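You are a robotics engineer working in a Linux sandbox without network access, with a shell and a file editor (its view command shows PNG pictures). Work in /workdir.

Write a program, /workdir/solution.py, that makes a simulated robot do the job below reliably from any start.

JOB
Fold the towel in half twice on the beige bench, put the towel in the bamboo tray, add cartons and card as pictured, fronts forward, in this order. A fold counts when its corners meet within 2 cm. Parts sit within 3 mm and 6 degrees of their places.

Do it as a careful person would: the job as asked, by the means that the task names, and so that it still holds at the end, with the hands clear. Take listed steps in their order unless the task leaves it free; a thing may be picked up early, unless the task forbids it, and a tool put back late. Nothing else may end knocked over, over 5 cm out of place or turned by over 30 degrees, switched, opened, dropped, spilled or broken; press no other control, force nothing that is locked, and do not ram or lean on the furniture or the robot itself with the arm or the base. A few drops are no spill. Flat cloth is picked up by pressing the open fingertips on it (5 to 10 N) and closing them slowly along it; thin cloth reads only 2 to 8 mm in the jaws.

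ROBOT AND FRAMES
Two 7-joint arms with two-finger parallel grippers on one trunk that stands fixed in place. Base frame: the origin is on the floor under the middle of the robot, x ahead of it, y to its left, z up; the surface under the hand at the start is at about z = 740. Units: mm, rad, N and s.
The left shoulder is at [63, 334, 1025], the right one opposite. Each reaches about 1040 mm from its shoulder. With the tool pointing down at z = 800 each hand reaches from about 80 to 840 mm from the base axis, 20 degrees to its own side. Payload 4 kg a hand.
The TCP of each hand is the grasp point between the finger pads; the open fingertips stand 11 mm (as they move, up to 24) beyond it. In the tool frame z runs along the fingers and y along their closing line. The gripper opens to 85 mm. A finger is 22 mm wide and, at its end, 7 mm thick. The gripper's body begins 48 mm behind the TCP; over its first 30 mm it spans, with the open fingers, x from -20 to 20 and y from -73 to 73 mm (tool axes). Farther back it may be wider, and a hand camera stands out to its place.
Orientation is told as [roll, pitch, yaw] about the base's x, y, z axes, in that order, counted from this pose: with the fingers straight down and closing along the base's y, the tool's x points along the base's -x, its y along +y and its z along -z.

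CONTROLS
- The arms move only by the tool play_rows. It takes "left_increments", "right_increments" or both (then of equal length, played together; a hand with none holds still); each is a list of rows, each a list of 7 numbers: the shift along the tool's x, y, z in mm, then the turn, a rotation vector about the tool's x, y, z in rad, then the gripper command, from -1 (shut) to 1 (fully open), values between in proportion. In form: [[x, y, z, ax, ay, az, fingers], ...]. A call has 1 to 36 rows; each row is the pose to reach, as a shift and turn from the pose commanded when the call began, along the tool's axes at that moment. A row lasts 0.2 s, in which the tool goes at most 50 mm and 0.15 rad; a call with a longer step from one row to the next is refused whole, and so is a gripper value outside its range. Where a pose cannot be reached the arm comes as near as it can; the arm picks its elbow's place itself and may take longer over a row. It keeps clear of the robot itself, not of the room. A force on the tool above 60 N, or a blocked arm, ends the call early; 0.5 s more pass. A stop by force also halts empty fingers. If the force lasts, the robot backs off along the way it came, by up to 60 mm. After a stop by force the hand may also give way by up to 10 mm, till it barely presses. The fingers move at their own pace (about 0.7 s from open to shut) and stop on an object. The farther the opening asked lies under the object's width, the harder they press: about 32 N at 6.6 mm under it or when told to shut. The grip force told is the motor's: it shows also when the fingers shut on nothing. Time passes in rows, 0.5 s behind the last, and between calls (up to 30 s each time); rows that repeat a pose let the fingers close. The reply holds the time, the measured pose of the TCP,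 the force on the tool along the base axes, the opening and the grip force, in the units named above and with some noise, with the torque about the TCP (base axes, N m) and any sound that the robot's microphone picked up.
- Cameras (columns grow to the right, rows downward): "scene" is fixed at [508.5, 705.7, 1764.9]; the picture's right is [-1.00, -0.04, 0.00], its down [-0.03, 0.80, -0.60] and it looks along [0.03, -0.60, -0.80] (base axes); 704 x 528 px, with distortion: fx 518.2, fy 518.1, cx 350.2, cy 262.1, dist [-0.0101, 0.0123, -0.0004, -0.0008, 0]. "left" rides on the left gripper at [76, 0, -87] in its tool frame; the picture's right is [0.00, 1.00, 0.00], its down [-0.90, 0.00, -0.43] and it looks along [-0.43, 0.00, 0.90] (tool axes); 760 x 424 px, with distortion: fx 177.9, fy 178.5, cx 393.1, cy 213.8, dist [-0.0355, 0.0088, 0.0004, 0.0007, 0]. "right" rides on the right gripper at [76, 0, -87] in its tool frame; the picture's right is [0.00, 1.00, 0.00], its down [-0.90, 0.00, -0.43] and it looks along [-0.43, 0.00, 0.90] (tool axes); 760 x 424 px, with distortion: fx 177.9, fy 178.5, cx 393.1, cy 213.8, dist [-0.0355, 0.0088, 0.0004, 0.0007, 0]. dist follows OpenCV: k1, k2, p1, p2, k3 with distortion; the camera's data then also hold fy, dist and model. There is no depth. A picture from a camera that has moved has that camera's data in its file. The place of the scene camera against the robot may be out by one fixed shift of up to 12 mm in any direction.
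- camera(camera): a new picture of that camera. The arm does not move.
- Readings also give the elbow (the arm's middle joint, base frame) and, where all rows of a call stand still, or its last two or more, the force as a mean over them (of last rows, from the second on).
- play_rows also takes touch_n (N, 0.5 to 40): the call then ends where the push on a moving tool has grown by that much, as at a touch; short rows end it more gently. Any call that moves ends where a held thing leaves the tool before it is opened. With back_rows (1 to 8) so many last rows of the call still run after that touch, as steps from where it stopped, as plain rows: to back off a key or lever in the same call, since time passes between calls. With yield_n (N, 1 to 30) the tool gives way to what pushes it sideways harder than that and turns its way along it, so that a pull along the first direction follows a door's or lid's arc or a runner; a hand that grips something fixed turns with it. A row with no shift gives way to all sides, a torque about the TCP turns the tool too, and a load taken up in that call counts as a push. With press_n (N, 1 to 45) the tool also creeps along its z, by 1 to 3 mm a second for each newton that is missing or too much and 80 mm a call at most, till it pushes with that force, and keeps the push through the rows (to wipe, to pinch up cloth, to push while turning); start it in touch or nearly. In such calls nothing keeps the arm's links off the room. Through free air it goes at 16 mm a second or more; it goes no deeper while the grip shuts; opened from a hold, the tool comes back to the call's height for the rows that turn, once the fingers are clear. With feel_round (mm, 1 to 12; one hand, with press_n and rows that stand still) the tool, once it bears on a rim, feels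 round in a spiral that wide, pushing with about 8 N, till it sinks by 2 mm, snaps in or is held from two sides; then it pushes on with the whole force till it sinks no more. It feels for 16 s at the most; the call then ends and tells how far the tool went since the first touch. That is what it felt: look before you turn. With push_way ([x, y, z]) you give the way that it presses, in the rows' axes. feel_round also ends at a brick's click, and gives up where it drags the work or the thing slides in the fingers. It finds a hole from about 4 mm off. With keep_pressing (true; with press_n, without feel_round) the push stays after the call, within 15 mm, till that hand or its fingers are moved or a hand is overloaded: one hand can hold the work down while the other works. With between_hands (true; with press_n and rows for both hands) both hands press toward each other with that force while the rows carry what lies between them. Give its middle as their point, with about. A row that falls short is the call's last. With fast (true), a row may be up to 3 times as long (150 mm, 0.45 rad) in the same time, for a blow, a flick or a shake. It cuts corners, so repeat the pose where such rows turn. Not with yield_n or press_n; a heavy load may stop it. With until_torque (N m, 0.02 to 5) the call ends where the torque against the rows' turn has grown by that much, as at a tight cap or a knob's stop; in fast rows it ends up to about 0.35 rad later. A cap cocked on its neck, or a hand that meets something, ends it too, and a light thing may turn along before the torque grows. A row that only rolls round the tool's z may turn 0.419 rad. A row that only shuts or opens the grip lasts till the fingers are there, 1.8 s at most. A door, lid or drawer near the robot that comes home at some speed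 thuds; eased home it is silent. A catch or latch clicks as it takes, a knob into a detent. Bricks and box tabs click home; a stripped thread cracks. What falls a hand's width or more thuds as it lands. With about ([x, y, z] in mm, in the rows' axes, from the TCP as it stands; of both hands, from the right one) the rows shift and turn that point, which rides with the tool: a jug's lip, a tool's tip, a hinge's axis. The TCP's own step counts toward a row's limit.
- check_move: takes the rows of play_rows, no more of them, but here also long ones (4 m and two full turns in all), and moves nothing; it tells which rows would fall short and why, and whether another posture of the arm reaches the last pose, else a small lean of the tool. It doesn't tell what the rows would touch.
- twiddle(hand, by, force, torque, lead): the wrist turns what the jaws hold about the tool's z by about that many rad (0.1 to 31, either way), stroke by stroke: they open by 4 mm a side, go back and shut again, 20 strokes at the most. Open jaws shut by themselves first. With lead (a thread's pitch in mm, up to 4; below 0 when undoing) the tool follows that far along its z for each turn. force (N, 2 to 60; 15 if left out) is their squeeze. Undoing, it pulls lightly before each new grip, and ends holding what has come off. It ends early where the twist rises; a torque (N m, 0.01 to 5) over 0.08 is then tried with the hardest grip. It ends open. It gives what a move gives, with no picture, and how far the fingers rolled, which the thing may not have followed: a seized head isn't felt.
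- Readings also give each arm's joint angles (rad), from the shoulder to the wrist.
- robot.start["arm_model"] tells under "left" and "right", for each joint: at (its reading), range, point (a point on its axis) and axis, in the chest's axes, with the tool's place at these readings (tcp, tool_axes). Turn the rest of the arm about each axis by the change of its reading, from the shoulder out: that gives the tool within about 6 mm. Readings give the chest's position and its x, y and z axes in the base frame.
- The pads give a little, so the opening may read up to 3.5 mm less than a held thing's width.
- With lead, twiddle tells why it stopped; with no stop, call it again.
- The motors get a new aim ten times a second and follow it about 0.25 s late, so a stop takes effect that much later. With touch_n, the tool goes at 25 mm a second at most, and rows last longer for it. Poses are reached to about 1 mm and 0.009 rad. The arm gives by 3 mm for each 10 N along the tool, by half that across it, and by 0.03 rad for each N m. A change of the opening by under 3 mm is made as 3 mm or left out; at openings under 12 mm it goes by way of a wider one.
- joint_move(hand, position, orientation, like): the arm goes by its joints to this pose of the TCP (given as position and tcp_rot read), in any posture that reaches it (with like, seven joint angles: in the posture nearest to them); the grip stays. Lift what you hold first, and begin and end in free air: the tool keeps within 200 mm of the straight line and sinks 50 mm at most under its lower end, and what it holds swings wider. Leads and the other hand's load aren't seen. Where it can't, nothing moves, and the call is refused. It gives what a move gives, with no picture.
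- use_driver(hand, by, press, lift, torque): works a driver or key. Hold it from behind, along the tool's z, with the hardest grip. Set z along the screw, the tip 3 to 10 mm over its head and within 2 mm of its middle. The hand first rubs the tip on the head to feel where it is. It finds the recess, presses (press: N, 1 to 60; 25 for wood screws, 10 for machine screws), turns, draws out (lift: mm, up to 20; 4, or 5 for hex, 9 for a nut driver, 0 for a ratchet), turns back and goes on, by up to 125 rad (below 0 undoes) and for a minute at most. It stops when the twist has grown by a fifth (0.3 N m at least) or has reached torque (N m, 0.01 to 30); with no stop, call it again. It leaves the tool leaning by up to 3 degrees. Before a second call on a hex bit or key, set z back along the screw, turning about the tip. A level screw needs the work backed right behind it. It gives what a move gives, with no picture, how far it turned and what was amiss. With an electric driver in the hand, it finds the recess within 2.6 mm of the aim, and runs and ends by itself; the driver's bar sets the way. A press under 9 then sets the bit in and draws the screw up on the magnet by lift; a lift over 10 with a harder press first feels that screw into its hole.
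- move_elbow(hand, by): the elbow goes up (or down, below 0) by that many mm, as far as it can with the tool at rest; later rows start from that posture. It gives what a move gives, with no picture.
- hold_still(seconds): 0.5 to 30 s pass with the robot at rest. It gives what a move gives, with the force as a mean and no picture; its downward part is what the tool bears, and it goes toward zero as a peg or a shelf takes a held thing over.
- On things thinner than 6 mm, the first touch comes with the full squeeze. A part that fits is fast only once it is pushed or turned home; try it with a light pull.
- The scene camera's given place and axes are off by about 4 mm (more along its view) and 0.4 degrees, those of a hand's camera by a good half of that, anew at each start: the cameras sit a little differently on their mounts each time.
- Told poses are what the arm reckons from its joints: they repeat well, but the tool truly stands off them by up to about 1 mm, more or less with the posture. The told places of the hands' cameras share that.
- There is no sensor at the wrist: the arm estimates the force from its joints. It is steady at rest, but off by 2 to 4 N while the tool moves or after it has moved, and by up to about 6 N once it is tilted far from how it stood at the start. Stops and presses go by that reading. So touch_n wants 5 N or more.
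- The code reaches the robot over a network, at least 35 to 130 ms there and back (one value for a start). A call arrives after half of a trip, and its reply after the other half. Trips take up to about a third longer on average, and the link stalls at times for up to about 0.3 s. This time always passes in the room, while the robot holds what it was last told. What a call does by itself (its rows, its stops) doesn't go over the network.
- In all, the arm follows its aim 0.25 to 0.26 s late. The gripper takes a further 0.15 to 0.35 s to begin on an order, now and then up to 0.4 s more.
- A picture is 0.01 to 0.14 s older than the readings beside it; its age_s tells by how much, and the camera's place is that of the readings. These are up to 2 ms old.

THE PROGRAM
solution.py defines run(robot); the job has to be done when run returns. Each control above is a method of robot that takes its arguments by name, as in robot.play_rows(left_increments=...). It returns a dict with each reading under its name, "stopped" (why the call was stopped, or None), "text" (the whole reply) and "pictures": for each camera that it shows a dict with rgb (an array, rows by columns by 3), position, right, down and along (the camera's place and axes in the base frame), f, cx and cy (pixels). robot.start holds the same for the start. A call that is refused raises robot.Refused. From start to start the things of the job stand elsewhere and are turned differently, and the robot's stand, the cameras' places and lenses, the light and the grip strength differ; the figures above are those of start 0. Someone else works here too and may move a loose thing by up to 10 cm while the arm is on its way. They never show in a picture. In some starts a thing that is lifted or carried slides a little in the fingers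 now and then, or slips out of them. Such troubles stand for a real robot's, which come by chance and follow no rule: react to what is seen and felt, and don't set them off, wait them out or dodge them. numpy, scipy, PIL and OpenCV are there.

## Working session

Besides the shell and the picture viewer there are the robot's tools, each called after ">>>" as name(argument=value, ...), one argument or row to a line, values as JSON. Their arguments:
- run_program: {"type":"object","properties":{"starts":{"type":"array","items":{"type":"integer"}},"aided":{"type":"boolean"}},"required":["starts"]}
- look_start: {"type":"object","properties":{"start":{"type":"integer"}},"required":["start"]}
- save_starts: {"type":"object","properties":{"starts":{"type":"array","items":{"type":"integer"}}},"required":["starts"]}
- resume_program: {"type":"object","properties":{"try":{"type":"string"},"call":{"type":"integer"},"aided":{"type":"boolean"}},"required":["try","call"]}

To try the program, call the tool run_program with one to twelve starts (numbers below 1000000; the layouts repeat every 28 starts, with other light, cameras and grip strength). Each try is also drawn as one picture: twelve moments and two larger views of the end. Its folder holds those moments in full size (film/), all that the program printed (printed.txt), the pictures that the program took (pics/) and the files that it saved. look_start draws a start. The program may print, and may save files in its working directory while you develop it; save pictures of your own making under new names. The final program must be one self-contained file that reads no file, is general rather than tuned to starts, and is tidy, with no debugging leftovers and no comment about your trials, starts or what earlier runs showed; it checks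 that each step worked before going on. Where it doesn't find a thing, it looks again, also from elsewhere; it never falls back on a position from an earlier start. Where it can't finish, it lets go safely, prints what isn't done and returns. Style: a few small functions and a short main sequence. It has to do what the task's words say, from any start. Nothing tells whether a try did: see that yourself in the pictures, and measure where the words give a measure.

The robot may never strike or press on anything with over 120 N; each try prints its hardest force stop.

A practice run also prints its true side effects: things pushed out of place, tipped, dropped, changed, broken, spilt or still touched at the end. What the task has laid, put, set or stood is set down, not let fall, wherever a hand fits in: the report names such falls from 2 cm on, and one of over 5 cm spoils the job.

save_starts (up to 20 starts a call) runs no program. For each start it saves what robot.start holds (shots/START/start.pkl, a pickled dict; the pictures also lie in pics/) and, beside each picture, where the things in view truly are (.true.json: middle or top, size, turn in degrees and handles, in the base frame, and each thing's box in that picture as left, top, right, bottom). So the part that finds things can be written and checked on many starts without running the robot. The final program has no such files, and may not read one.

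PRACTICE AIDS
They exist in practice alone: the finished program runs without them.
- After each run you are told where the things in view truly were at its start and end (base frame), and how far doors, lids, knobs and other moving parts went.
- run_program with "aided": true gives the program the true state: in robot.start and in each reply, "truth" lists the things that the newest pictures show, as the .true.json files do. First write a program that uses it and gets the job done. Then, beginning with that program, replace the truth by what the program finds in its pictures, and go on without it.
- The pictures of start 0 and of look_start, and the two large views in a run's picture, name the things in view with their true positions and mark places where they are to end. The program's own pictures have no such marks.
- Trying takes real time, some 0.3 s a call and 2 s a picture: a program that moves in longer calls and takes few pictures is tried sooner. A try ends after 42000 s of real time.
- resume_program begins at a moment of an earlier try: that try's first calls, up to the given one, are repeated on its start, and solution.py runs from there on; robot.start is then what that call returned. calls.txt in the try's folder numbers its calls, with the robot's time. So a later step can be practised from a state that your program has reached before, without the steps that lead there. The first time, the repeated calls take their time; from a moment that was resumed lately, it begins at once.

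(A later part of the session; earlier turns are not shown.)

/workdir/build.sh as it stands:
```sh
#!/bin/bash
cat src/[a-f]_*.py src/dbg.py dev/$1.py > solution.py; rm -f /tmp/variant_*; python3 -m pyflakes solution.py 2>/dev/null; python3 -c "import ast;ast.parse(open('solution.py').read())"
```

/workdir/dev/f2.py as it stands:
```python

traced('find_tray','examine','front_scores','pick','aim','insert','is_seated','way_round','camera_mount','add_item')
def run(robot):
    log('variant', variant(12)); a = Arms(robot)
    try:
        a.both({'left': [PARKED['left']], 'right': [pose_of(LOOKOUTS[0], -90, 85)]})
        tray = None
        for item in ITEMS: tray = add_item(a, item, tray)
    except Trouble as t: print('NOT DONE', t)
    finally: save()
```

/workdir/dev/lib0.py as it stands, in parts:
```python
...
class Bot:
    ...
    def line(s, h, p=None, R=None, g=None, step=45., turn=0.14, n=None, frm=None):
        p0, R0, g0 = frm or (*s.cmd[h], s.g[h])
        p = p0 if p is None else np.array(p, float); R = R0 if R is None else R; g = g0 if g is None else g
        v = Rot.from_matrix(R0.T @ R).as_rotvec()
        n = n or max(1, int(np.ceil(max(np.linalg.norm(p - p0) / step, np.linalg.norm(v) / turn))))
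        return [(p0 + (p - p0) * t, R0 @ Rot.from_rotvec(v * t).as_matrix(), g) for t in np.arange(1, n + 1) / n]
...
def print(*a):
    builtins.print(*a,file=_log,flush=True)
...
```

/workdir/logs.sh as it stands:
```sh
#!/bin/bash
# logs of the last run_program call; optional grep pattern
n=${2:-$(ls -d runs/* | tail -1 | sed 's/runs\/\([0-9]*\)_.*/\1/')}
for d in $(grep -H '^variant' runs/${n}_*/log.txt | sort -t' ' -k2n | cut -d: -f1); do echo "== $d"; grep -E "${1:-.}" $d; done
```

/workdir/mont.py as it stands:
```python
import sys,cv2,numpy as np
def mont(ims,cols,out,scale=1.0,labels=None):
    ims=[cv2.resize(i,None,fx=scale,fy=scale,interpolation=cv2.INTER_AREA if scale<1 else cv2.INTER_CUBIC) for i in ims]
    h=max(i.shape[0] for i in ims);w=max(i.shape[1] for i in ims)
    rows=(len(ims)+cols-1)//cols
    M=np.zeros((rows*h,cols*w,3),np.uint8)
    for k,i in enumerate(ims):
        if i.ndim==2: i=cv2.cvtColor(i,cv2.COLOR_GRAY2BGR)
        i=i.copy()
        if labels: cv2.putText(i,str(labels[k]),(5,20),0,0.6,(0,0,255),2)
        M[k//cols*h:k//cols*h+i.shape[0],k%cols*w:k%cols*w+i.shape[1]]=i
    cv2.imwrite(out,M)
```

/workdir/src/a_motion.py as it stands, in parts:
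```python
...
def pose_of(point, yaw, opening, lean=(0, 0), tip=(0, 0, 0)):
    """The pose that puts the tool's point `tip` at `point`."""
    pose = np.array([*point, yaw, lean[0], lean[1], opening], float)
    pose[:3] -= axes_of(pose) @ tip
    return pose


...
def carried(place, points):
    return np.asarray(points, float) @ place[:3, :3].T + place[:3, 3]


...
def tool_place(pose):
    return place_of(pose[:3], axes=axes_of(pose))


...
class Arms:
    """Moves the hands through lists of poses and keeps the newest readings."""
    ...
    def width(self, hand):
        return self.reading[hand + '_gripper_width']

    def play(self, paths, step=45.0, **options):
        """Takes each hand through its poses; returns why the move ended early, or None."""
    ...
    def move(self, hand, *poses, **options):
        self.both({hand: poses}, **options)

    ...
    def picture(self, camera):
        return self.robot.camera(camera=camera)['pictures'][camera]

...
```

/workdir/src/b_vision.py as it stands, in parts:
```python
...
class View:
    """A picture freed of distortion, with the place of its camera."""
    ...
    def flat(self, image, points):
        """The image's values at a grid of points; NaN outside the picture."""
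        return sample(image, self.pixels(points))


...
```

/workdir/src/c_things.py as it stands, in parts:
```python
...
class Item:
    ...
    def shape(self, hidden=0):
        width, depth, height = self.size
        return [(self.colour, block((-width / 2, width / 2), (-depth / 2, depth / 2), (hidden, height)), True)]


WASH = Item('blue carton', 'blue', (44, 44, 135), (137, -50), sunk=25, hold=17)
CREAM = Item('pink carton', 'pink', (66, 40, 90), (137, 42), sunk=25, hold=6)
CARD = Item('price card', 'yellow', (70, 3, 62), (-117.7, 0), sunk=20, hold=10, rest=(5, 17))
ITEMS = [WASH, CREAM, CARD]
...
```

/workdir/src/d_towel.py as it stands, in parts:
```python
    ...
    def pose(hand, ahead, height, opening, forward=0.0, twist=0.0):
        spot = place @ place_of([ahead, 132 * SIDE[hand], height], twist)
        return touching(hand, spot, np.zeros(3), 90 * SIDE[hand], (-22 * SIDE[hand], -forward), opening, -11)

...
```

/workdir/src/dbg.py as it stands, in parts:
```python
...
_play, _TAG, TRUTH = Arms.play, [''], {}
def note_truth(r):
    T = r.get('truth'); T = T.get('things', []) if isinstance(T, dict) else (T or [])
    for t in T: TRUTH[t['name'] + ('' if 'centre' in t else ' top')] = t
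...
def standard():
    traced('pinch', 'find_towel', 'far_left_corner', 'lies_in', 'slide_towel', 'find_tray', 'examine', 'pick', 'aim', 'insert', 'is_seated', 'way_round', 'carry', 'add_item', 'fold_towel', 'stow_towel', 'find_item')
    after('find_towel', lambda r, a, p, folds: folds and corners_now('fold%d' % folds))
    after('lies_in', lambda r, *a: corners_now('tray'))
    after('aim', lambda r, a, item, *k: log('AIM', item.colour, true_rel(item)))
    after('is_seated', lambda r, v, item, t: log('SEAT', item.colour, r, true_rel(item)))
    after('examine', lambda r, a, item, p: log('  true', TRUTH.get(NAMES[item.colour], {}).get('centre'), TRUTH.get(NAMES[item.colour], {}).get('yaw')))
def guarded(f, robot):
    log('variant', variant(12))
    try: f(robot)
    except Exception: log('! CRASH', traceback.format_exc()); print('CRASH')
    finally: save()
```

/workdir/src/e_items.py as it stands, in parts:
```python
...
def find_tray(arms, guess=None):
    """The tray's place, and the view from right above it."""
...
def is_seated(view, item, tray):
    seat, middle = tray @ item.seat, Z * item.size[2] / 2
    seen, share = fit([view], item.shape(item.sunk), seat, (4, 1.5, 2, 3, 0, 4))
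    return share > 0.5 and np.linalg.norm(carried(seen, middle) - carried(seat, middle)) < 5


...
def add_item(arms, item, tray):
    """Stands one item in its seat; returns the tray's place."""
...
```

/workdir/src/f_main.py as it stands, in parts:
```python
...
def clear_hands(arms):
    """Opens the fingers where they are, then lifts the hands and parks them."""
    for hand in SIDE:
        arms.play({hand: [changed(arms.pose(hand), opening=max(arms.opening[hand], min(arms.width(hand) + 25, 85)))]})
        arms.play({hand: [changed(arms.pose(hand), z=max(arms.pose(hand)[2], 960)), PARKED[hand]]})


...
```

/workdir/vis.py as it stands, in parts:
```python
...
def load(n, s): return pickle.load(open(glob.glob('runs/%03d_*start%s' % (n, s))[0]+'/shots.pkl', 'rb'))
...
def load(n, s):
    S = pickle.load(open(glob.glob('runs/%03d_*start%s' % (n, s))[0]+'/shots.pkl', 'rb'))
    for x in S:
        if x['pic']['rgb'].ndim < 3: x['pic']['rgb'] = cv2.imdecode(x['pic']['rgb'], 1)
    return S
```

View /workdir/v/a.png

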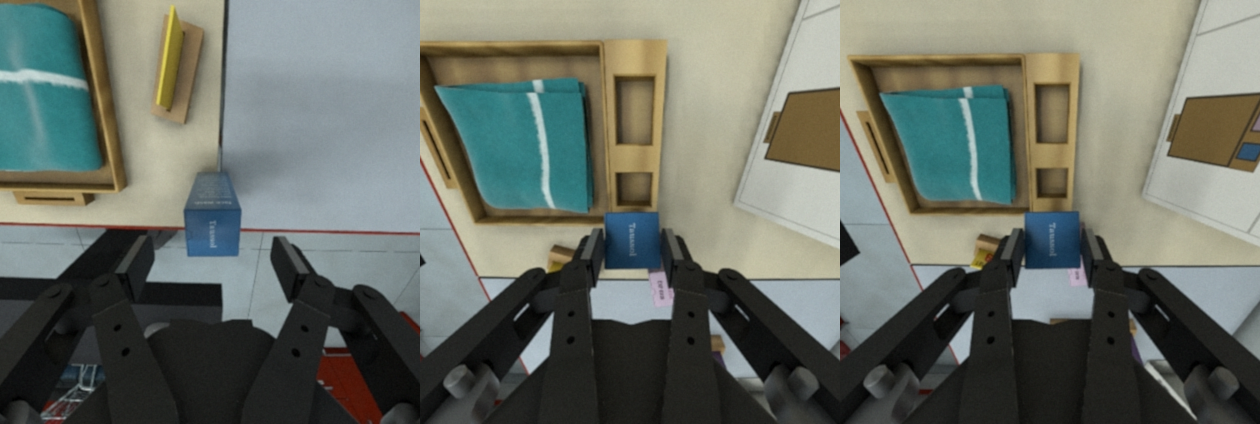

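```bash
cd /workdir; grep -nE "^ *(9[0-9]|8[0-9]|7[0-9]|6[0-9])[ .:]" runs/033_start566/calls.txt | cut -c1-150 | head -50; head -3 runs/033_start566/calls.txt | cut -c1-200
```

```text
60:60 125.2 s play_rows
61:61 128.5 s play_rows
62:62 128.6 s camera
63:63 129.9 s play_rows
64:64 130.0 s camera
65:65 131.2 s play_rows
66:66 134.6 s play_rows
67:67 136.5 s play_rows
68:68 137.8 s play_rows
69:69 139.0 s play_rows
70:70 142.5 s play_rows
71:71 142.6 s camera
72:72 144.6 s play_rows
73:73 144.7 s camera
74:74 146.5 s play_rows
75:75 146.5 s camera
76:76 148.3 s play_rows
77:77 148.3 s camera
78:78 150.3 s play_rows
79:79 150.3 s camera
80:80 152.1 s play_rows
81:81 152.1 s camera
82:82 153.7 s play_rows
83:83 153.8 s camera
84:84 155.2 s play_rows
85:85 155.2 s camera
86:86 159.9 s play_rows
87:87 159.9 s camera
88:88 161.1 s play_rows
89:89 162.2 s play_rows
90:90 166.8 s play_rows
91:91 166.9 s camera
92:92 168.9 s play_rows
93:93 169.0 s camera
94:94 170.7 s play_rows
95:95 170.8 s camera
96:96 172.6 s play_rows
97:97 172.6 s camera
98:98 174.4 s play_rows
99:99 174.5 s camera
1 4.0 s play_rows
2 11.8 s play_rows
3 13.3 s play_rows
```

```bash
cd /workdir; cat > dev/s1.py <<'E'
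def probe(robot):
    a = Arms(robot); a.opening['right'] = 40
    def look(tag):
        a.picture('right'); t = TRUTH['large wash carton']; p = a.pose('right')
        print(tag, a.reading['clock'], np.round(p[:4]), 'rel', np.round(np.array(t['centre']) - p[:3]), t.get('tilt'), a.width('right'), a.reading['right_finger_force'], a.reading['right_ft_force'])
    look('start')
    p0 = a.pose('right'); over = np.array([660, -250, 907, -90, 0, 0, 40.]); mid = np.array([501, -319, *(p0 + over)[2:] / 2])
    for q in [*np.linspace(p0, mid, 5)[1:], *np.linspace(mid, over, 5)[1:]]:
        r = a.play({'right': [q]}, step=25); look(str(r)[:30])
def run(robot): guarded(probe, robot)
E
./build.sh s1
```

```text
(no output)
```

>>> resume_program(
  try="033_start566",
  call=60,
  aided=true,
)

```text
start 566: the program ran to its end; ended at 133 s after 17 calls; force stops 0; side effects: towel wash is still touched; picture: runs/034_start566/film.png
truly, at the start (base frame, mm): towel middle [623.0, 165.0, 743.0], its own corners [[454.0, 309.0, 745.0], [478.0, -4.0, 743.0], [795.0, 23.0, 743.0], [768.0, 335.0, 743.0]], 100% lying open; beige bench top [765.0, 20.0, 740.0], turned -90.0 degrees; bamboo tray top [523.0, -202.0, 745.0], turned -90.0 degrees; price card middle [552.0, -389.0, 776.0], turned 165.0 degrees; small cream carton middle [698.0, -366.0, 785.0], turned -73.0 degrees; large wash carton middle [422.0, -434.0, 807.0], turned -178.0 degrees; price card rest middle [552.0, -389.0, 751.0], turned 165.0 degrees; bamboo tray middle [544.0, -202.0, 755.0], turned -90.0 degrees; header card middle [765.0, -639.0, 841.0], turned 0.0 degrees
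truly, at the end (base frame, mm): towel middle [525.0, -205.0, 758.0], its own corners [[597.0, -131.0, 748.0], [602.0, -139.0, 766.0], [597.0, -124.0, 759.0], [602.0, -126.0, 753.0]], 26% lying open; beige bench top [765.0, 20.0, 740.0], turned -90.0 degrees; bamboo tray top [524.0, -200.0, 745.0], turned -90.0 degrees; price card middle [560.0, -392.0, 776.0], turned 160.0 degrees; small cream carton middle [702.0, -367.0, 785.0], turned -77.0 degrees; large wash carton middle [656.0, -292.0, 828.0], turned -88.0 degrees; bamboo tray middle [544.0, -200.0, 755.0], turned -90.0 degrees; price card rest middle [561.0, -393.0, 751.0], turned 160.0 degrees; leaflet middle [925.0, -77.0, 873.0], turned -94.0 degrees; header card middle [765.0, -639.0, 841.0], turned 0.0 degrees
start 125.2 [ 422. -433.  908. -179.] rel [ -2.  -1. -85.] 1 43.3 9.7 [1.0, -0.4, -1.7]
None 126.2 [ 442. -404.  908. -167.] rel [ -3.  -2. -85.] 1 43.3 10.0 [0.1, -1.5, -1.1]
None 127.3 [ 462. -376.  907. -156.] rel [ -2.  -2. -85.] 1 43.3 9.7 [-0.7, -0.8, -1.3]
None 128.3 [ 482. -348.  908. -146.] rel [ -2.  -2. -85.] 1 43.3 9.7 [0.7, -1.0, -0.6]
None 129.3 [ 501. -319.  907. -134.] rel [ -6. -11. -85.] 9 43.3 10.5 [-0.2, -2.7, -0.8]
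None 130.3 [ 541. -303.  908. -123.] rel [-12. -19. -83.] 18 43.7 9.8 [-0.1, -1.8, -0.8]
None 131.3 [ 580. -283.  906. -112.] rel [-12. -29. -80.] 26 43.7 9.9 [-0.8, -1.1, -0.1]
None 132.4 [ 620. -268.  906. -101.] rel [ -7. -35. -80.] 30 43.3 9.7 [0.2, -0.4, -0.2]
None 133.4 [ 659. -250.  907.  -90.] rel [ -3. -42. -79.] 36 43.3 9.6 [-1.0, -1.4, -1.3]
```

```bash
cd /workdir; for f in runs/*/log.txt; do grep -E "^> (pick|aim) |left the tool|^! (aim|carry)" $f | grep -v "^  \[" | sed -E 's/> pick ([a-z]*) = <[^,]*,[^,]*,([0-9.]*).*/\1:\2/; s/> aim [a-z]* = \(<[^,]*,[^,]*,([0-9.]*).*/\1/; s/^! (.{0,38}).*/[\1]/' | tr '\n' ' ' | sed "s|^|${f:5:14} |"; echo; done | grep . | cut -c1-200
```

```text
016_start0/log blue:117.8 118.8 pink:84.7 85.4 yellow:51.4 48.1 
016_start1/log blue:118.6 119.7 pink:84.0 84.6 yellow:51.9 50.0 
016_start11/lo blue:118.1 119.3 pink:83.8 84.7 yellow:52.2 47.0 48.4 48.8 49.0 48.7 48.4 48.8 
016_start14/lo blue:114.6 116.5 pink:81.4 82.6 yellow:51.2 47.4 49.0 49.7 49.1 48.8 48.5 48.7 49.7 yellow:52.3 50.8 
016_start16/lo blue:118.2 119.2 pink:83.9 84.7 yellow:51.7 50.3 
016_start2/log blue:118.3 # trouble stopped in row 1 (right hand): the held thing left the tool; the commanded pose is now the measured one 
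016_start21/lo blue:118.7 119.3 pink:84.0 84.1 yellow:52.6 51.1 yellow:51.8 [aim the tray is no longer where it was] yellow:52.0 49.1 49.7 49.5 
016_start22/lo blue:117.3 121.8 pink:83.9 84.3 yellow:51.6 45.0 49.3 
016_start4/log blue:118.2 119.7 pink:84.0 85.7 yellow:52.4 50.9 51.0 
016_start5/log blue:116.5 118.5 pink:83.9 83.7 83.3 83.1 83.1 83.0 83.0 82.6 82.5 pink:84.6 84.9 84.9 84.9 84.5 84.4 84.3 84.2 84.0 pink:83.6 84.5 yellow:52.3 51.0 
016_start6/log blue:117.6 # trouble stopped in row 4 (right hand): the held thing left the tool; the commanded pose is now the measured one blue:117.8 119.8 pink:83.5 85.9 yellow:52.5 51.4 
016_start9/log blue:118.6 120.6 pink:84.1 85.3 yellow:51.9 48.4 48.5 48.6 
021_start15/lo [NOT DONE stopped in row 7 (left hand):] 
022_start0/log [NOT DONE stopped in row 6 (right hand)] 
027_start28/lo blue:117.4 118.1 pink:83.4 84.4 yellow:51.6 51.6 
027_start30/lo blue:117.3 118.8 pink:83.2 84.5 yellow:52.4 52.4 
027_start33/lo blue:114.4 124.4 pink:83.5 84.8 yellow:51.3 51.3 
027_start34/lo blue:118.4 119.7 pink:83.8 84.9 yellow:51.9 51.9 
027_start37/lo blue:118.0 118.5 pink:83.8 84.0 yellow:51.5 51.5 yellow:52.3 52.3 
027_start39/lo blue:118.6 119.8 pink:84.9 85.7 yellow:51.2 51.2 
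027_start42/lo blue:114.5 117.5 pink:82.3 84.7 yellow:52.4 52.4 52.4 52.4 
027_start49/lo blue:118.5 120.0 pink:84.1 85.6 yellow:52.2 52.2 
027_start50/lo blue:118.1 117.1 pink:84.4 83.2 yellow:51.9 51.9 51.9 51.9 
027_start53/lo blue:118.5 119.9 pink:84.4 92.3 yellow:51.9 51.9 
027_start54/lo blue:117.8 118.4 pink:83.7 84.4 yellow:51.8 51.8 
027_start55/lo blue:117.6 118.6 pink:83.8 84.7 yellow:52.3 52.3 yellow:52.3 52.3 52.3 
033_start560/l blue:118.0 118.8 pink:84.6 85.0 yellow:52.2 52.2 
033_start561/l blue:118.1 119.4 pink:83.7 84.5 yellow:52.0 52.0 
033_start562/l blue:118.8 [carry stopped in row 14 (right hand): ] pink:83.9 84.7 
033_start563/l blue:117.5 119.1 pink:83.5 84.2 yellow:51.7 51.7 
033_start564/l blue:118.4 119.1 pink:84.0 84.6 yellow:52.0 52.0 52.0 52.0 52.0 52.0 52.0 52.0 52.0 52.0 
033_start565/l blue:114.1 116.3 pink:83.3 84.0 yellow:52.1 52.1 
033_start566/l blue:118.2 [aim the blue carton is not seen in the] 
033_start567/l blue:118.4 120.4 pink:84.1 85.0 yellow:52.5 52.5 52.5 
033_start568/l blue:118.2 119.6 pink:84.4 [carry stopped in row 7 (right hand): t] 
033_start569/l blue:118.0 119.0 pink:83.7 84.3 yellow:52.1 52.1 52.1 52.1 
033_start570/l blue:118.2 120.1 pink:83.6 84.5 yellow:51.4 51.4 
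033_start571/l blue:118.5 119.5 pink:84.6 85.6 85.9 85.6 yellow:52.1 52.1 
```

```bash
cd /workdir; grep -E " (14[4-6]|150)\.[0-9] s" runs/033_start562/calls.txt; grep -E " (16[1-4])\.[0-9] s" runs/033_start568/calls.txt; cat > dev/s1.py <<'E'
def probe(robot):
    a = Arms(robot); a.opening['right'] = 40 if a.width('right') > 41 else 36
    name = 'large wash carton' if a.width('right') > 41 else 'small cream carton'
    def look(tag):
        a.picture('right'); t = TRUTH[name]; p = a.pose('right')
        print(tag, a.reading['clock'], np.round(p[:4]), 'rel', np.round(np.array(t['centre']) - p[:3]), t.get('tilt'), a.width('right'), a.reading['right_finger_force'], a.reading['right_ft_force'])
    look('start')
    p0 = a.pose('right')
    if a.width('right') > 41: over = np.array([710, -300, 941, -90, 0, 0, 40.]); c = [509, -370]
    else: over = np.array([660, -209, 874, -90, 0, 0, 36.]); c = [732, -243]
    mid = np.array([*c, *(p0 + over)[2:] / 2])
    for q in [*np.linspace(p0, mid, 5)[1:], *np.linspace(mid, over, 5)[1:]]:
        r = a.play({'right': [q]}, step=25); look(str(r)[:30])
def run(robot): guarded(probe, robot)
E
./build.sh s1
```

```text
69 144.3 s play_rows
70 146.1 s play_rows
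88 162.4 s play_rows
89 164.3 s play_rows
```

>>> resume_program(
  try="033_start562",
  call=70,
  aided=true,
)

```text
start 562: the program ran to its end; ended at 156 s after 17 calls; force stops 0; side effects: towel card rest tipped; towel wash is still touched; picture: runs/035_start562/film.png
truly, at the start (base frame, mm): towel middle [651.0, 139.0, 743.0], its own corners [[453.0, 239.0, 745.0], [549.0, -59.0, 743.0], [851.0, 40.0, 743.0], [753.0, 337.0, 743.0]], 100% lying open; beige bench top [815.0, -30.0, 740.0], turned -90.0 degrees; bamboo tray top [573.0, -252.0, 745.0], turned -90.0 degrees; price card middle [493.0, -417.0, 776.0], turned -179.0 degrees; small cream carton middle [596.0, -431.0, 785.0], turned 150.0 degrees; large wash carton middle [499.0, -487.0, 807.0], turned -133.0 degrees; price card rest middle [493.0, -418.0, 751.0], turned -179.0 degrees; bamboo tray middle [594.0, -252.0, 755.0], turned -90.0 degrees; header card middle [815.0, -689.0, 841.0], turned 0.0 degrees
truly, at the end (base frame, mm): towel middle [573.0, -251.0, 758.0], its own corners [[645.0, -181.0, 748.0], [644.0, -183.0, 766.0], [646.0, -170.0, 759.0], [650.0, -172.0, 753.0]], 26% lying open; beige bench top [815.0, -30.0, 740.0], turned -90.0 degrees; bamboo tray top [573.0, -251.0, 745.0], turned -90.0 degrees; price card middle [485.0, -355.0, 775.0], turned 180.0 degrees; small cream carton middle [596.0, -431.0, 785.0], turned 150.0 degrees; large wash carton middle [711.0, -302.0, 855.0], turned -90.0 degrees; bamboo tray middle [593.0, -251.0, 755.0], turned -90.0 degrees; price card rest middle [485.0, -377.0, 763.0], turned 180.0 degrees; leaflet middle [1029.0, -87.0, 873.0], turned -86.0 degrees; header card middle [815.0, -689.0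, 841.0], turned 0.0 degrees
start 146.1 [ 500. -486.  940. -133.] rel [ -1.  -2. -85.] 0 43.2 12.2 [0.9, 0.2, -1.3]
None 147.2 [ 503. -457.  941. -127.] rel [ -2.  -2. -86.] 0 43.2 12.2 [0.8, 1.5, -0.8]
None 148.4 [ 504. -429.  940. -122.] rel [ -1.  -2. -85.] 0 43.2 12.2 [-0.7, -0.8, -0.5]
None 149.5 [ 507. -400.  941. -117.] rel [ -1.  -3. -86.] 1 43.2 12.4 [0.0, -1.7, -0.6]
None 150.8 [ 509. -369.  941. -111.] rel [ -0.  -2. -86.] 0 43.2 12.4 [0.0, -0.2, -0.7]
None 152.1 [ 560. -352.  940. -106.] rel [  0.  -4. -86.] 1 43.2 12.3 [0.2, 1.0, -1.2]
None 153.4 [ 609. -336.  941. -100.] rel [  0.  -3. -86.] 1 43.2 12.7 [0.3, 0.2, -0.3]
None 154.7 [ 659. -317.  940.  -96.] rel [  1.  -3. -85.] 1 43.2 11.9 [-1.7, 1.5, -1.8]
None 156.1 [ 710. -300.  942.  -90.] rel [  1.  -2. -86.] 0 43.2 12.1 [-0.6, 1.2, -1.6]
```

>>> resume_program(
  try="033_start568",
  call=88,
  aided=true,
)

```text
start 568: the program ran to its end; ended at 172 s after 17 calls; force stops 0; side effects: none; picture: runs/036_start568/film.png
truly, at the start (base frame, mm): towel middle [609.0, 125.0, 743.0], its own corners [[422.0, 245.0, 745.0], [487.0, -62.0, 743.0], [798.0, 7.0, 743.0], [731.0, 312.0, 743.0]], 100% lying open; beige bench top [765.0, -30.0, 740.0], turned -90.0 degrees; bamboo tray top [523.0, -252.0, 745.0], turned -90.0 degrees; price card middle [487.0, -408.0, 776.0], turned 180.0 degrees; small cream carton middle [753.0, -345.0, 785.0], turned -110.0 degrees; large wash carton middle [617.0, -409.0, 807.0], turned -164.0 degrees; bamboo tray middle [544.0, -252.0, 755.0], turned -90.0 degrees
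truly, at the end (base frame, mm): towel middle [523.0, -251.0, 760.0], its own corners [[594.0, -180.0, 748.0], [597.0, -186.0, 766.0], [596.0, -172.0, 759.0], [597.0, -174.0, 753.0]], 23% lying open; beige bench top [765.0, -30.0, 740.0], turned -90.0 degrees; bamboo tray top [523.0, -252.0, 745.0], turned -90.0 degrees; price card middle [487.0, -408.0, 776.0], turned 180.0 degrees; small cream carton middle [723.0, -276.0, 789.0], turned -98.0 degrees; large wash carton middle [660.0, -300.0, 813.0], turned -90.0 degrees; bamboo tray middle [544.0, -252.0, 755.0], turned -90.0 degrees; price card rest middle [487.0, -408.0, 751.0], turned 180.0 degrees; leaflet middle [947.0, -125.0, 873.0], turned -78.0 degrees
start 162.4 [ 752. -346.  874. -110.] rel [  0.   0. -39.] 0 39.2 8.6 [-0.2, -0.5, 0.7]
None 163.4 [ 746. -321.  874. -107.] rel [  1.  -0. -45.] 0 39.2 9.2 [-0.2, -0.2, -0.4]
stopped in row 2 (right hand): 164.9 [ 742. -294.  873. -104.] rel [-19.  18. -84.] 24 35.6 0.1 [0.0, 0.3, 0.6]
None 165.9 [ 737. -269.  874. -102.] rel [-14.  -7. -85.] 25 35.6 0.0 [0.3, 0.2, 0.8]
None 167.0 [ 732. -243.  874. -100.] rel [ -9. -33. -85.] 25 35.6 0.1 [0.4, -0.5, 1.5]
None 168.1 [ 714. -235.  873.  -97.] rel [  9. -41. -84.] 25 35.6 0.1 [0.7, -0.7, 1.0]
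None 169.8 [ 697. -225.  874.  -95.] rel [ 26. -51. -85.] 25 35.6 0.0 [-0.3, 0.0, 0.9]
None 170.8 [ 678. -218.  875.  -93.] rel [ 45. -58. -86.] 25 35.6 0.1 [-0.3, 0.1, 0.8]
None 171.6 [ 660. -209.  873.  -90.] rel [ 63. -67. -84.] 25 35.6 0.1 [0.1, 0.4, 1.6]
```

```bash
cd /workdir; ls v | head -80; cat order.sh; ls dev/e*.py | head -20; grep -il "board\|leaflet" dev/*.py t_*.py
```

```text
a.png
b.png
board.png
left.png
m.png
m1.png
m2.png
right.png
sc0.png
sc18.png
sc27.png
sc9.png
scene.png
z.png
#!/bin/bash
./logs.sh variant $1 | grep == | sed 's/.*start\([0-9]*\).*/\1/' | paste -sd,
dev/e1.py
dev/e10.py
dev/e2.py
dev/e3.py
dev/e4.py
dev/e5.py
dev/e6.py
dev/e7.py
dev/e8.py
dev/e9.py
dev/e_items_v1.py
dev/e1.py
t_h.py
```

View /workdir/v/board.png

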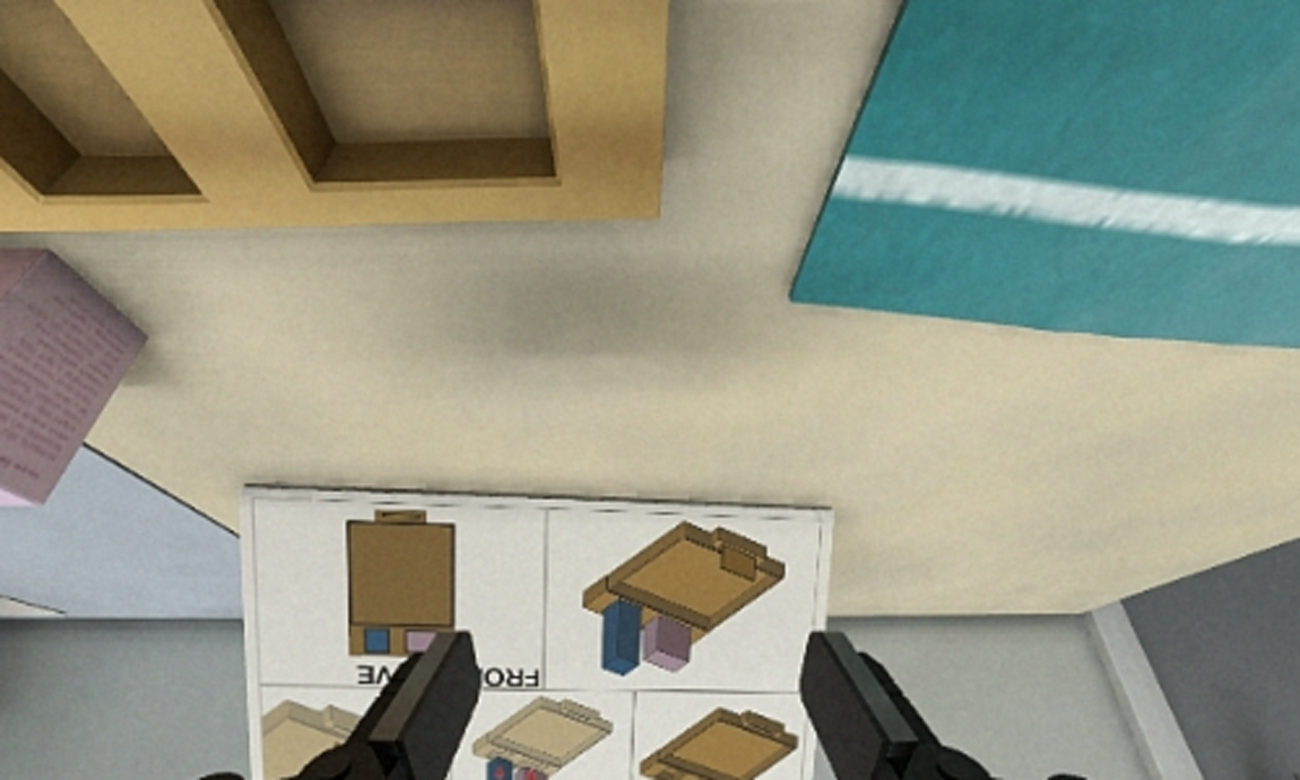

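```bash
cd /workdir; cat > t_j.py <<'E'
import cv2,numpy as np,glob
ims=[]
for f in ['start0/pics/000_scene.png']:
    im=cv2.imread(f)
    src=np.float32([[63,232],[155,100],[232,190],[172,312]]); dst=np.float32([[0,0],[900,0],[900,640],[0,640]])
    ims.append(cv2.warpPerspective(im,cv2.getPerspectiveTransform(src,dst),(900,640),flags=cv2.INTER_CUBIC))
cv2.imwrite('v/a.png',np.hstack(ims))
E
python3 t_j.py; cat dev/e1.py | head -30; ls runs | head -5; ls runs/00[1-4]*/ | head -40
```

```text
def run(robot):
    b = Bot(robot)
    print(type(robot.start['truth'])); print(robot.start['truth'])
    print([a for a in dir(robot) if not a.startswith('__')])
    S = robot.start
    tray = np.array(thing(S, 'bamboo tray')['centre'])
    t=time.time()
    r = b.go('left', [400, 300, 1050]); print(r['text'], list(r), list(r['pictures']), time.time()-t)
    h = 'right'
    for tag, p, R in [('trayhi', [tray[0] + 60, tray[1], 1000], ori()),
                      ('tray', [tray[0] + 60, tray[1], 900], ori(0, 20)),
                      ('pock', [tray[0] + 150, tray[1], 810], ori(0, 0)),
                      ('slot', [tray[0] - 80, tray[1], 810], ori(0, 0)),
                      ('slot2', [tray[0] - 140, tray[1], 810], ori(0, 0)),
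                      ('board', [tray[0] + 180, tray[1]+100, 900], ori(0, -40)),
                      ('up', [tray[0] + 100, tray[1], 950], ori(0, 0)),
                      ]:
        t=time.time(); b.go(h, p, R, hold=1); b.show(tag, [h]); print(time.time()-t); t=time.time(); b.pic(h, tag); print(time.time()-t)
    for nm in ('small cream carton', 'large wash carton', 'price card'):
        c = np.array(thing(S, nm)['centre'])
        top = thing(S, nm)['foot_top_z'][1]
        for tag, p, R in [('a', [c[0] + 76, c[1], 930], ori()), ('b', [c[0], c[1], max(top + 30, 900)], ori())]:
            b.go(h, p, R, hold=1); b.show(tag, [h]); b.pic(h, nm + tag)
    print(b.last['truth'])
    b.save()
003_start13
004_start13
005_start18
006_start18
007_start18
runs/003_start13/:
pics

runs/004_start13/:
calls.txt
film
film.png
pics
printed.txt
shots.pkl
solution.py
```

View /workdir/v/a.png

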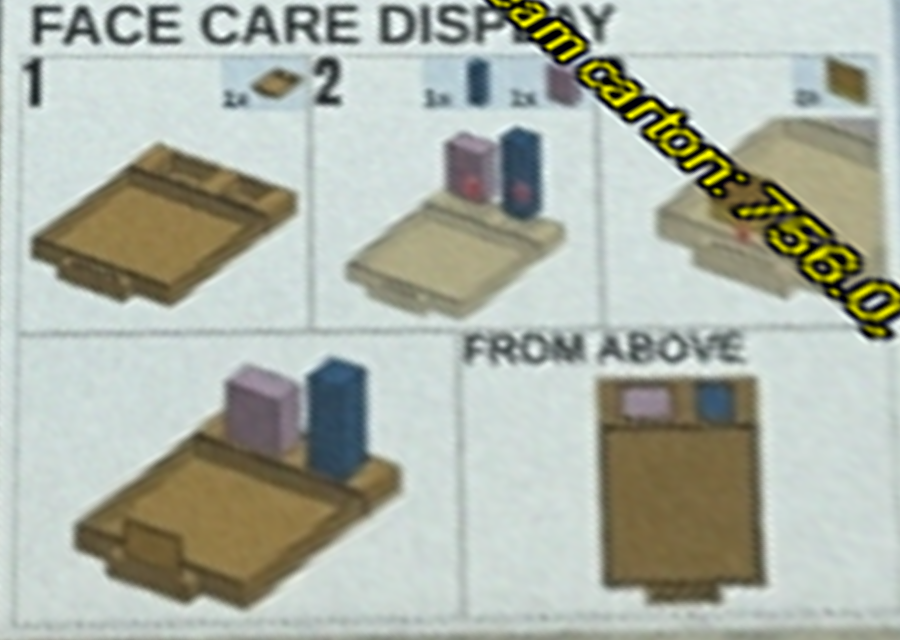

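```bash
cd /workdir; grep -n -i "hold\|box" dev/e_items_v1.py dev/f1.py dev/f2.py dev/e10.py dev/e9.py dev/lib0.py | grep -v holding | head -30; cat dev/e2.py | head -40; ls runs/033_start560/film
```

```text
dev/e_items_v1.py:66:        return np.linalg.inv(place_of(Z * (item.size[2] - item.hold), axes=turned(Y * lean) @ FINGERS_DOWN))
dev/e_items_v1.py:119:    """Holds the item just over its seat, by what the camera sees of both; returns grasp and tray as seen."""
dev/e_items_v1.py:150:    arms.move('right', changed(arms.pose('right'), by=Z * (item.hold + 35)), step=20)
dev/lib0.py:42:    def go(s, h, p=None, R=None, g=None, step=45., hold=0, **kw):
dev/lib0.py:44:        return s.play({h: path + [path[-1]] * hold}, **kw)
def corners(r):
    return np.array(thing(r,'towel')['own_corners'])
def run(robot):
    b = Bot(robot); S = robot.start
    C = np.array(thing(S,'towel')['corners']); c = C.mean(0)
    NL,NR,FR,FL = [C[np.argmax((C-c)[:,:2]@d)] for d in ([-1,1],[-1,-1],[1,-1],[1,1])]
    u = (FL+FR-NL-NR); u[2]=0; u/=np.linalg.norm(u); v=np.array([-u[1],u[0],0]); yaw=np.degrees(np.arctan2(u[1],u[0]))
    W=40
    P={'left':NL+u*10-v*(W/2+10),'right':NR+u*10+v*(W/2+10)}
    R=ori(yaw)
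    def at(p,z): return np.array([p[0],p[1],z])
    H=('left','right')
    b.play({h:b.line(h,at(P[h],900),R,W) for h in H}); b.show('above')
    b.play({h:b.line(h,at(P[h],775),R,W) for h in H}); b.show('low')
    b.pic('left','low'); b.pic('scene','low')
    r=b.play({h:b.line(h,n=10) for h in H},press_n=7); b.show('press'); print(r['text'])
    for k in range(4):
        g0=W*(1-k/4); g1=W*(1-(k+1)/4)
        r=b.play({h:[(*b.cmd[h],g) for g in np.linspace(g0,g1,5)[1:]] for h in H},press_n=7); b.show('close')
        b.pic('left','c%d'%k)
    r=b.play({h:b.line(h,n=3) for h in H}); b.show('held')
    r=b.play({h:b.line(h,b.cmd[h][0]+[0,0,30],step=10) for h in H}); b.show('lift')
    b.pic('left','lift'); b.pic('scene','lift'); print(corners(b.last))
    A={h:b.cmd[h][0].copy() for h in H}
    L=315-20
    def arc(h,t): return at(P[h]+u*L/2*(1-np.cos(t)),A[h][2]-25+ (L/2-15)*np.sin(t))
    for t0,t1 in ((0.2,1.57),(1.57,2.6),(2.6,3.1)):
        b.play({h:[(arc(h,t),R,0) for t in np.linspace(t0,t1,12)] for h in H}); b.show('arc')
        b.pic('left','arc'); b.pic('scene','arc'); print(corners(b.last))
    b.play({h:b.line(h,g=40,n=4) for h in H}); b.show('open')
    b.play({h:b.line(h,b.cmd[h][0]+[0,0,100],step=20) for h in H}); b.show('up')
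    b.pic('left','end'); b.pic('scene','end'); print(corners(b.last)); print(thing(b.last,'towel'))
    b.save()
00_0s.png
01_13s.png
02_35s.png
03_47s.png
04_62s.png
05_85s.png
06_97s.png
07_120s.png
08_134s.png
09_157s.png
10_188s.png
11_206s.png
```

View /workdir/runs/033_start560/film.png

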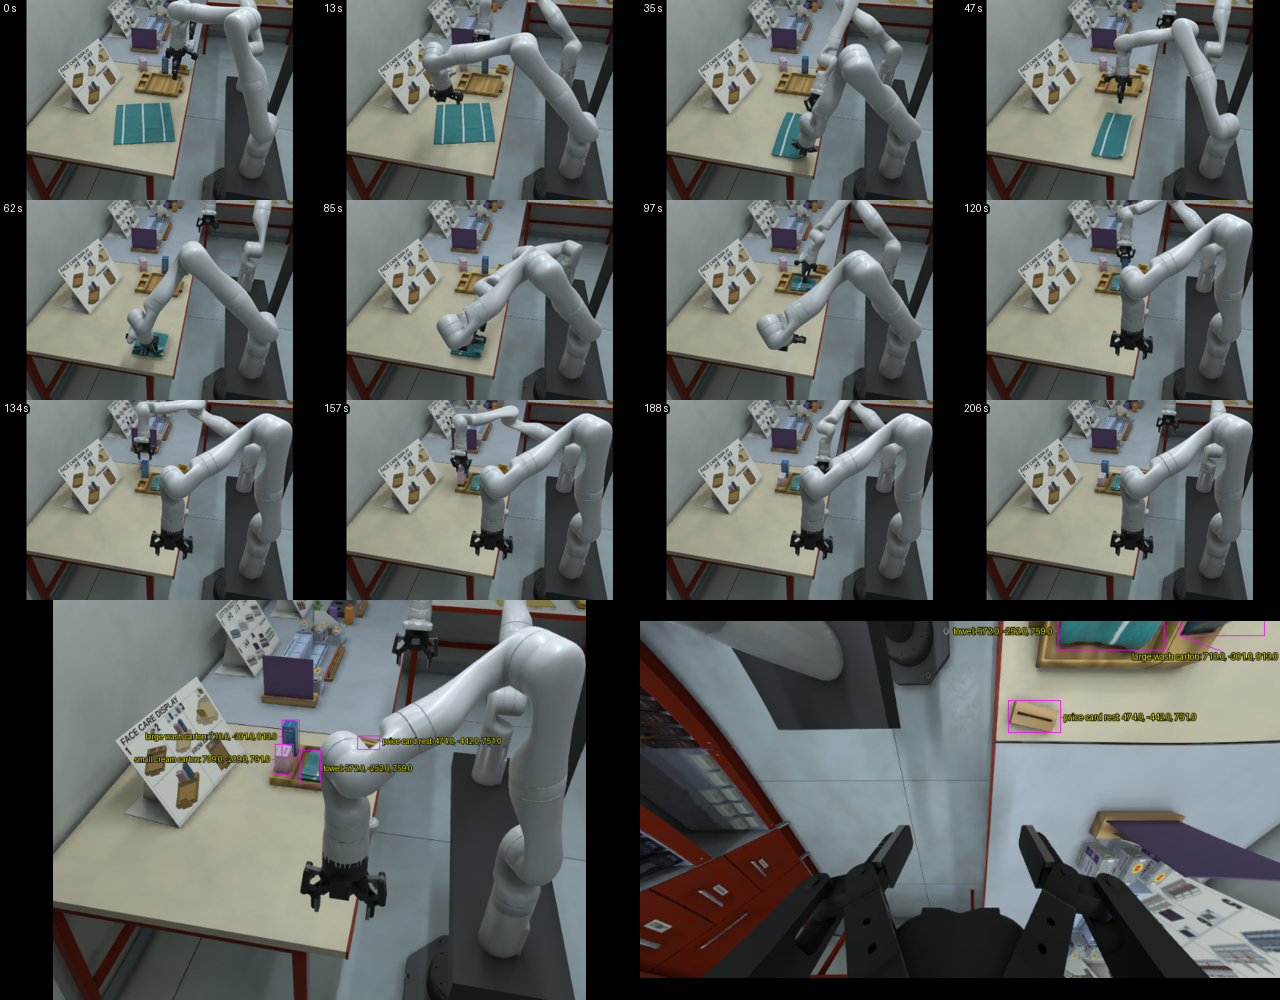

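```bash
cd /workdir; cat > dev/s2.py <<'E'
def probe(robot):
    a = Arms(robot)
    a.move('left', pose_of([450, 330, 1000], 90, 85))
    a.move('right', pose_of([480, -60, 900], 0, 44))
    a.move('left', pose_of([480, 170, 1000], 90, 85, (-55, 0)))
    a.picture('left')
    a.move('right', pose_of([480, -60, 900], -90, 44))
    a.picture('left')
    a.move('right', pose_of([480, -60, 900], -180, 44))
    a.picture('left')
def run(robot): guarded(probe, robot)
E
./build.sh s2
```

```text
(no output)
```

>>> run_program(
  starts=[0],
  aided=true,
)

```text
start 0: the program ran to its end; ended at 26 s after 9 calls; force stops 0; side effects: none; picture: runs/037_start0/film.png
truly, at the start (base frame, mm): towel middle [617.0, 112.0, 743.0], its own corners [[423.0, 222.0, 745.0], [506.0, -81.0, 743.0], [812.0, 5.0, 743.0], [728.0, 306.0, 743.0]], 100% lying open; beige bench top [815.0, -30.0, 740.0], turned -90.0 degrees; bamboo tray top [573.0, -252.0, 745.0], turned -90.0 degrees; price card middle [474.0, -442.0, 776.0], turned 169.0 degrees; small cream carton middle [756.0, -421.0, 785.0], turned 124.0 degrees; large wash carton middle [592.0, -397.0, 807.0], turned -86.0 degrees; price card rest middle [474.0, -442.0, 751.0], turned 169.0 degrees; bamboo tray middle [594.0, -252.0, 755.0], turned -90.0 degrees
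truly, at the end (base frame, mm): towel middle [617.0, 112.0, 743.0], its own corners [[423.0, 222.0, 745.0], [506.0, -81.0, 743.0], [812.0, 5.0, 743.0], [728.0, 306.0, 743.0]], 100% lying open; beige bench top [815.0, -30.0, 740.0], turned -90.0 degrees; bamboo tray top [573.0, -252.0, 745.0], turned -90.0 degrees; price card middle [474.0, -442.0, 776.0], turned 169.0 degrees; small cream carton middle [756.0, -421.0, 785.0], turned 124.0 degrees; large wash carton middle [592.0, -397.0, 807.0], turned -86.0 degrees; bamboo tray middle [594.0, -252.0, 755.0], turned -90.0 degrees; price card rest middle [474.0, -442.0, 751.0], turned 169.0 degrees
```

```bash
cd /workdir; cat > t_k.py <<'E'
from dv import *
S=load(37,0); ims=[]
for k,x in enumerate(S):
    v=View(x['pic']); T=tool_place(x['pose']['right'])
    a=np.arange(-130,130,0.6); z=np.arange(-200,40,0.6)
    A,Zz=np.meshgrid(a,z)
    P=np.stack([A,0*A,Zz],-1) if k!=1 else np.stack([0*A,A,Zz],-1)
    im=np.nan_to_num(v.flat(v.rgb,carried(T,P))); im=(255*(im/255)**0.6)[...,::-1].astype('u1').copy()
    for g in range(-120,130,20):
        c=int((g+130)/0.6); cv2.line(im,(c,0),(c,im.shape[0]),(0,0,255) if g==0 else (0,200,0),1); cv2.putText(im,str(g),(c-10,10),0,0.3,(0,0,0))
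    for g in range(-200,40,20):
        r=int((g+200)/0.6); cv2.line(im,(0,r),(im.shape[1],r),(0,0,255) if g==0 else (0,200,0),1); cv2.putText(im,str(g),(0,r),0,0.35,(0,0,0))
    ims.append(im); print(np.linalg.inv(T)@[*v.eye,1])
cv2.imwrite('v/a.png',np.hstack(ims))
E
python3 t_k.py
```

```text
[   0.7   256.77 -213.12    1.  ]
[ 258.45    1.   -210.31    1.  ]
[   0.09 -256.92 -211.59    1.  ]
```

View /workdir/v/a.png

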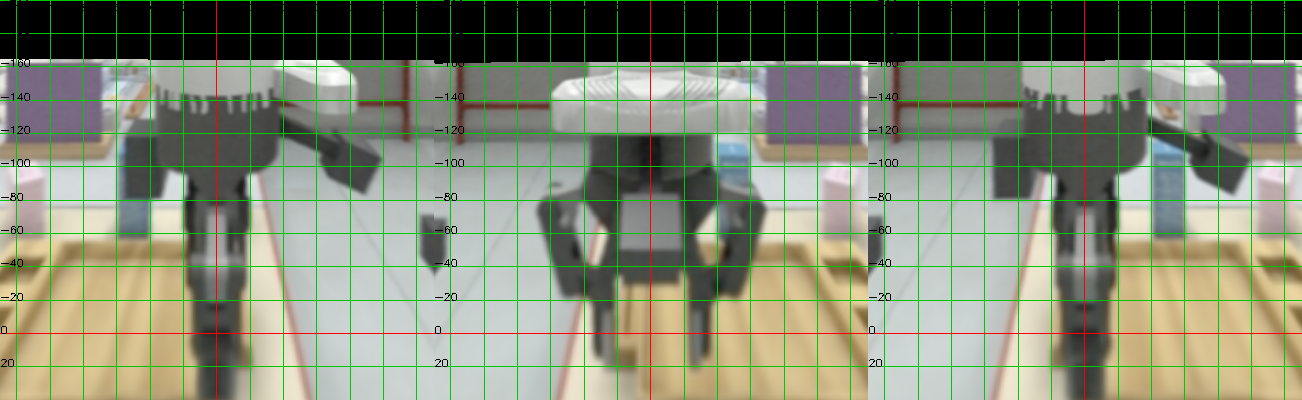

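```bash
cd /workdir; python3 - <<'E'
s=open('src/c_things.py').read()
s=s.replace("sunk=25, hold=17)","sunk=25, hold=27)").replace("sunk=25, hold=6)","sunk=25, hold=26)")
open('src/c_things.py','w').write(s)
E
cat > dev/it.py <<'E'
standard()
def items(robot):
    a = Arms(robot); note_truth(robot.start)
    try:
        tray, view = find_tray(a)
        for item in ITEMS:
            if not is_seated(view, item, tray): tray = add_item(a, item, tray)
    except Trouble as t: print('NOT DONE', t)
    clear_hands(a)
def run(robot): guarded(items, robot)
E
./build.sh it; grep -E " 11[0-2]\.[0-9] s" runs/033_start566/calls.txt;  grep -E " 13[0-3]\.[0-9] s" runs/033_start562/calls.txt; grep -E " 1(4[5-9]|5[0-3])\.[0-9] s" runs/033_start568/calls.txt; grep -B3 -A3 "add_item blue" runs/033_start568/log.txt | cut -c1-80
```

```text
50 110.4 s play_rows
51 111.6 s play_rows
52 111.6 s camera
60 131.8 s play_rows
61 133.0 s play_rows
62 133.1 s camera
75 145.8 s play_rows
76 145.9 s camera
77 147.2 s play_rows
78 147.4 s camera
79 150.5 s play_rows
80 150.6 s camera
81 153.2 s play_rows
82 153.3 s camera
> find_tray = (<522.5,-251.4,739.9|-0.1>,)
> is_seated blue = True
SEAT blue True [0, 2, 0] yaw -90.0 tilt 0
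> add_item blue = <522.5,-251.4,739.9|-0.1>
  [147] r [542,-311,969,-90,0,0] e=[0.0,0.4,-0.6,-0.0,0.0,0.0] F=[0.7,0.2,1.2] w
  pic 20 right view:lookout
> find_tray = (<522.4,-251.2,739.5|-0.1>,)
```

>>> resume_program(
  try="033_start566",
  call=50,
  aided=true,
)

```text
start 566: the program ran to its end; ended at 241 s after 87 calls; force stops 0; side effects: none; picture: runs/038_start566/film.png
truly, at the start (base frame, mm): towel middle [623.0, 165.0, 743.0], its own corners [[454.0, 309.0, 745.0], [478.0, -4.0, 743.0], [795.0, 23.0, 743.0], [768.0, 335.0, 743.0]], 100% lying open; beige bench top [765.0, 20.0, 740.0], turned -90.0 degrees; bamboo tray top [523.0, -202.0, 745.0], turned -90.0 degrees; price card middle [552.0, -389.0, 776.0], turned 165.0 degrees; small cream carton middle [698.0, -366.0, 785.0], turned -73.0 degrees; large wash carton middle [422.0, -434.0, 807.0], turned -178.0 degrees; price card rest middle [552.0, -389.0, 751.0], turned 165.0 degrees; bamboo tray middle [544.0, -202.0, 755.0], turned -90.0 degrees; header card middle [765.0, -639.0, 841.0], turned 0.0 degrees
truly, at the end (base frame, mm): towel middle [528.0, -196.0, 758.0], its own corners [[601.0, -124.0, 748.0], [605.0, -132.0, 766.0], [601.0, -116.0, 759.0], [606.0, -119.0, 753.0]], 25% lying open; beige bench top [765.0, 20.0, 740.0], turned -90.0 degrees; bamboo tray top [526.0, -192.0, 745.0], turned -91.0 degrees; price card middle [551.0, -396.0, 776.0], turned 171.0 degrees; small cream carton middle [706.0, -367.0, 785.0], turned -80.0 degrees; large wash carton middle [432.0, -433.0, 762.0], turned 91.0 degrees; price card rest middle [552.0, -395.0, 751.0], turned 170.0 degrees
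NOT DONE the blue carton was not found standing
```

>>> resume_program(
  try="033_start568",
  call=76,
  aided=true,
)

```text
start 568: the program ran to its end; ended at 265 s after 98 calls; force stops 0; side effects: none; picture: runs/039_start568/film.png
truly, at the start (base frame, mm): towel middle [609.0, 125.0, 743.0], its own corners [[422.0, 245.0, 745.0], [487.0, -62.0, 743.0], [798.0, 7.0, 743.0], [731.0, 312.0, 743.0]], 100% lying open; beige bench top [765.0, -30.0, 740.0], turned -90.0 degrees; bamboo tray top [523.0, -252.0, 745.0], turned -90.0 degrees; price card middle [487.0, -408.0, 776.0], turned 180.0 degrees; small cream carton middle [753.0, -345.0, 785.0], turned -110.0 degrees; large wash carton middle [617.0, -409.0, 807.0], turned -164.0 degrees; bamboo tray middle [544.0, -252.0, 755.0], turned -90.0 degrees
truly, at the end (base frame, mm): towel middle [523.0, -251.0, 760.0], its own corners [[594.0, -180.0, 748.0], [597.0, -186.0, 766.0], [596.0, -172.0, 759.0], [597.0, -174.0, 753.0]], 23% lying open; beige bench top [765.0, -30.0, 740.0], turned -90.0 degrees; bamboo tray top [523.0, -252.0, 745.0], turned -90.0 degrees; price card middle [405.0, -253.0, 777.0], turned -90.0 degrees; small cream carton middle [660.0, -209.0, 791.0], turned -90.0 degrees; large wash carton middle [660.0, -300.0, 813.0], turned -90.0 degrees; price card rest middle [487.0, -407.0, 751.0], turned -179.0 degrees
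```

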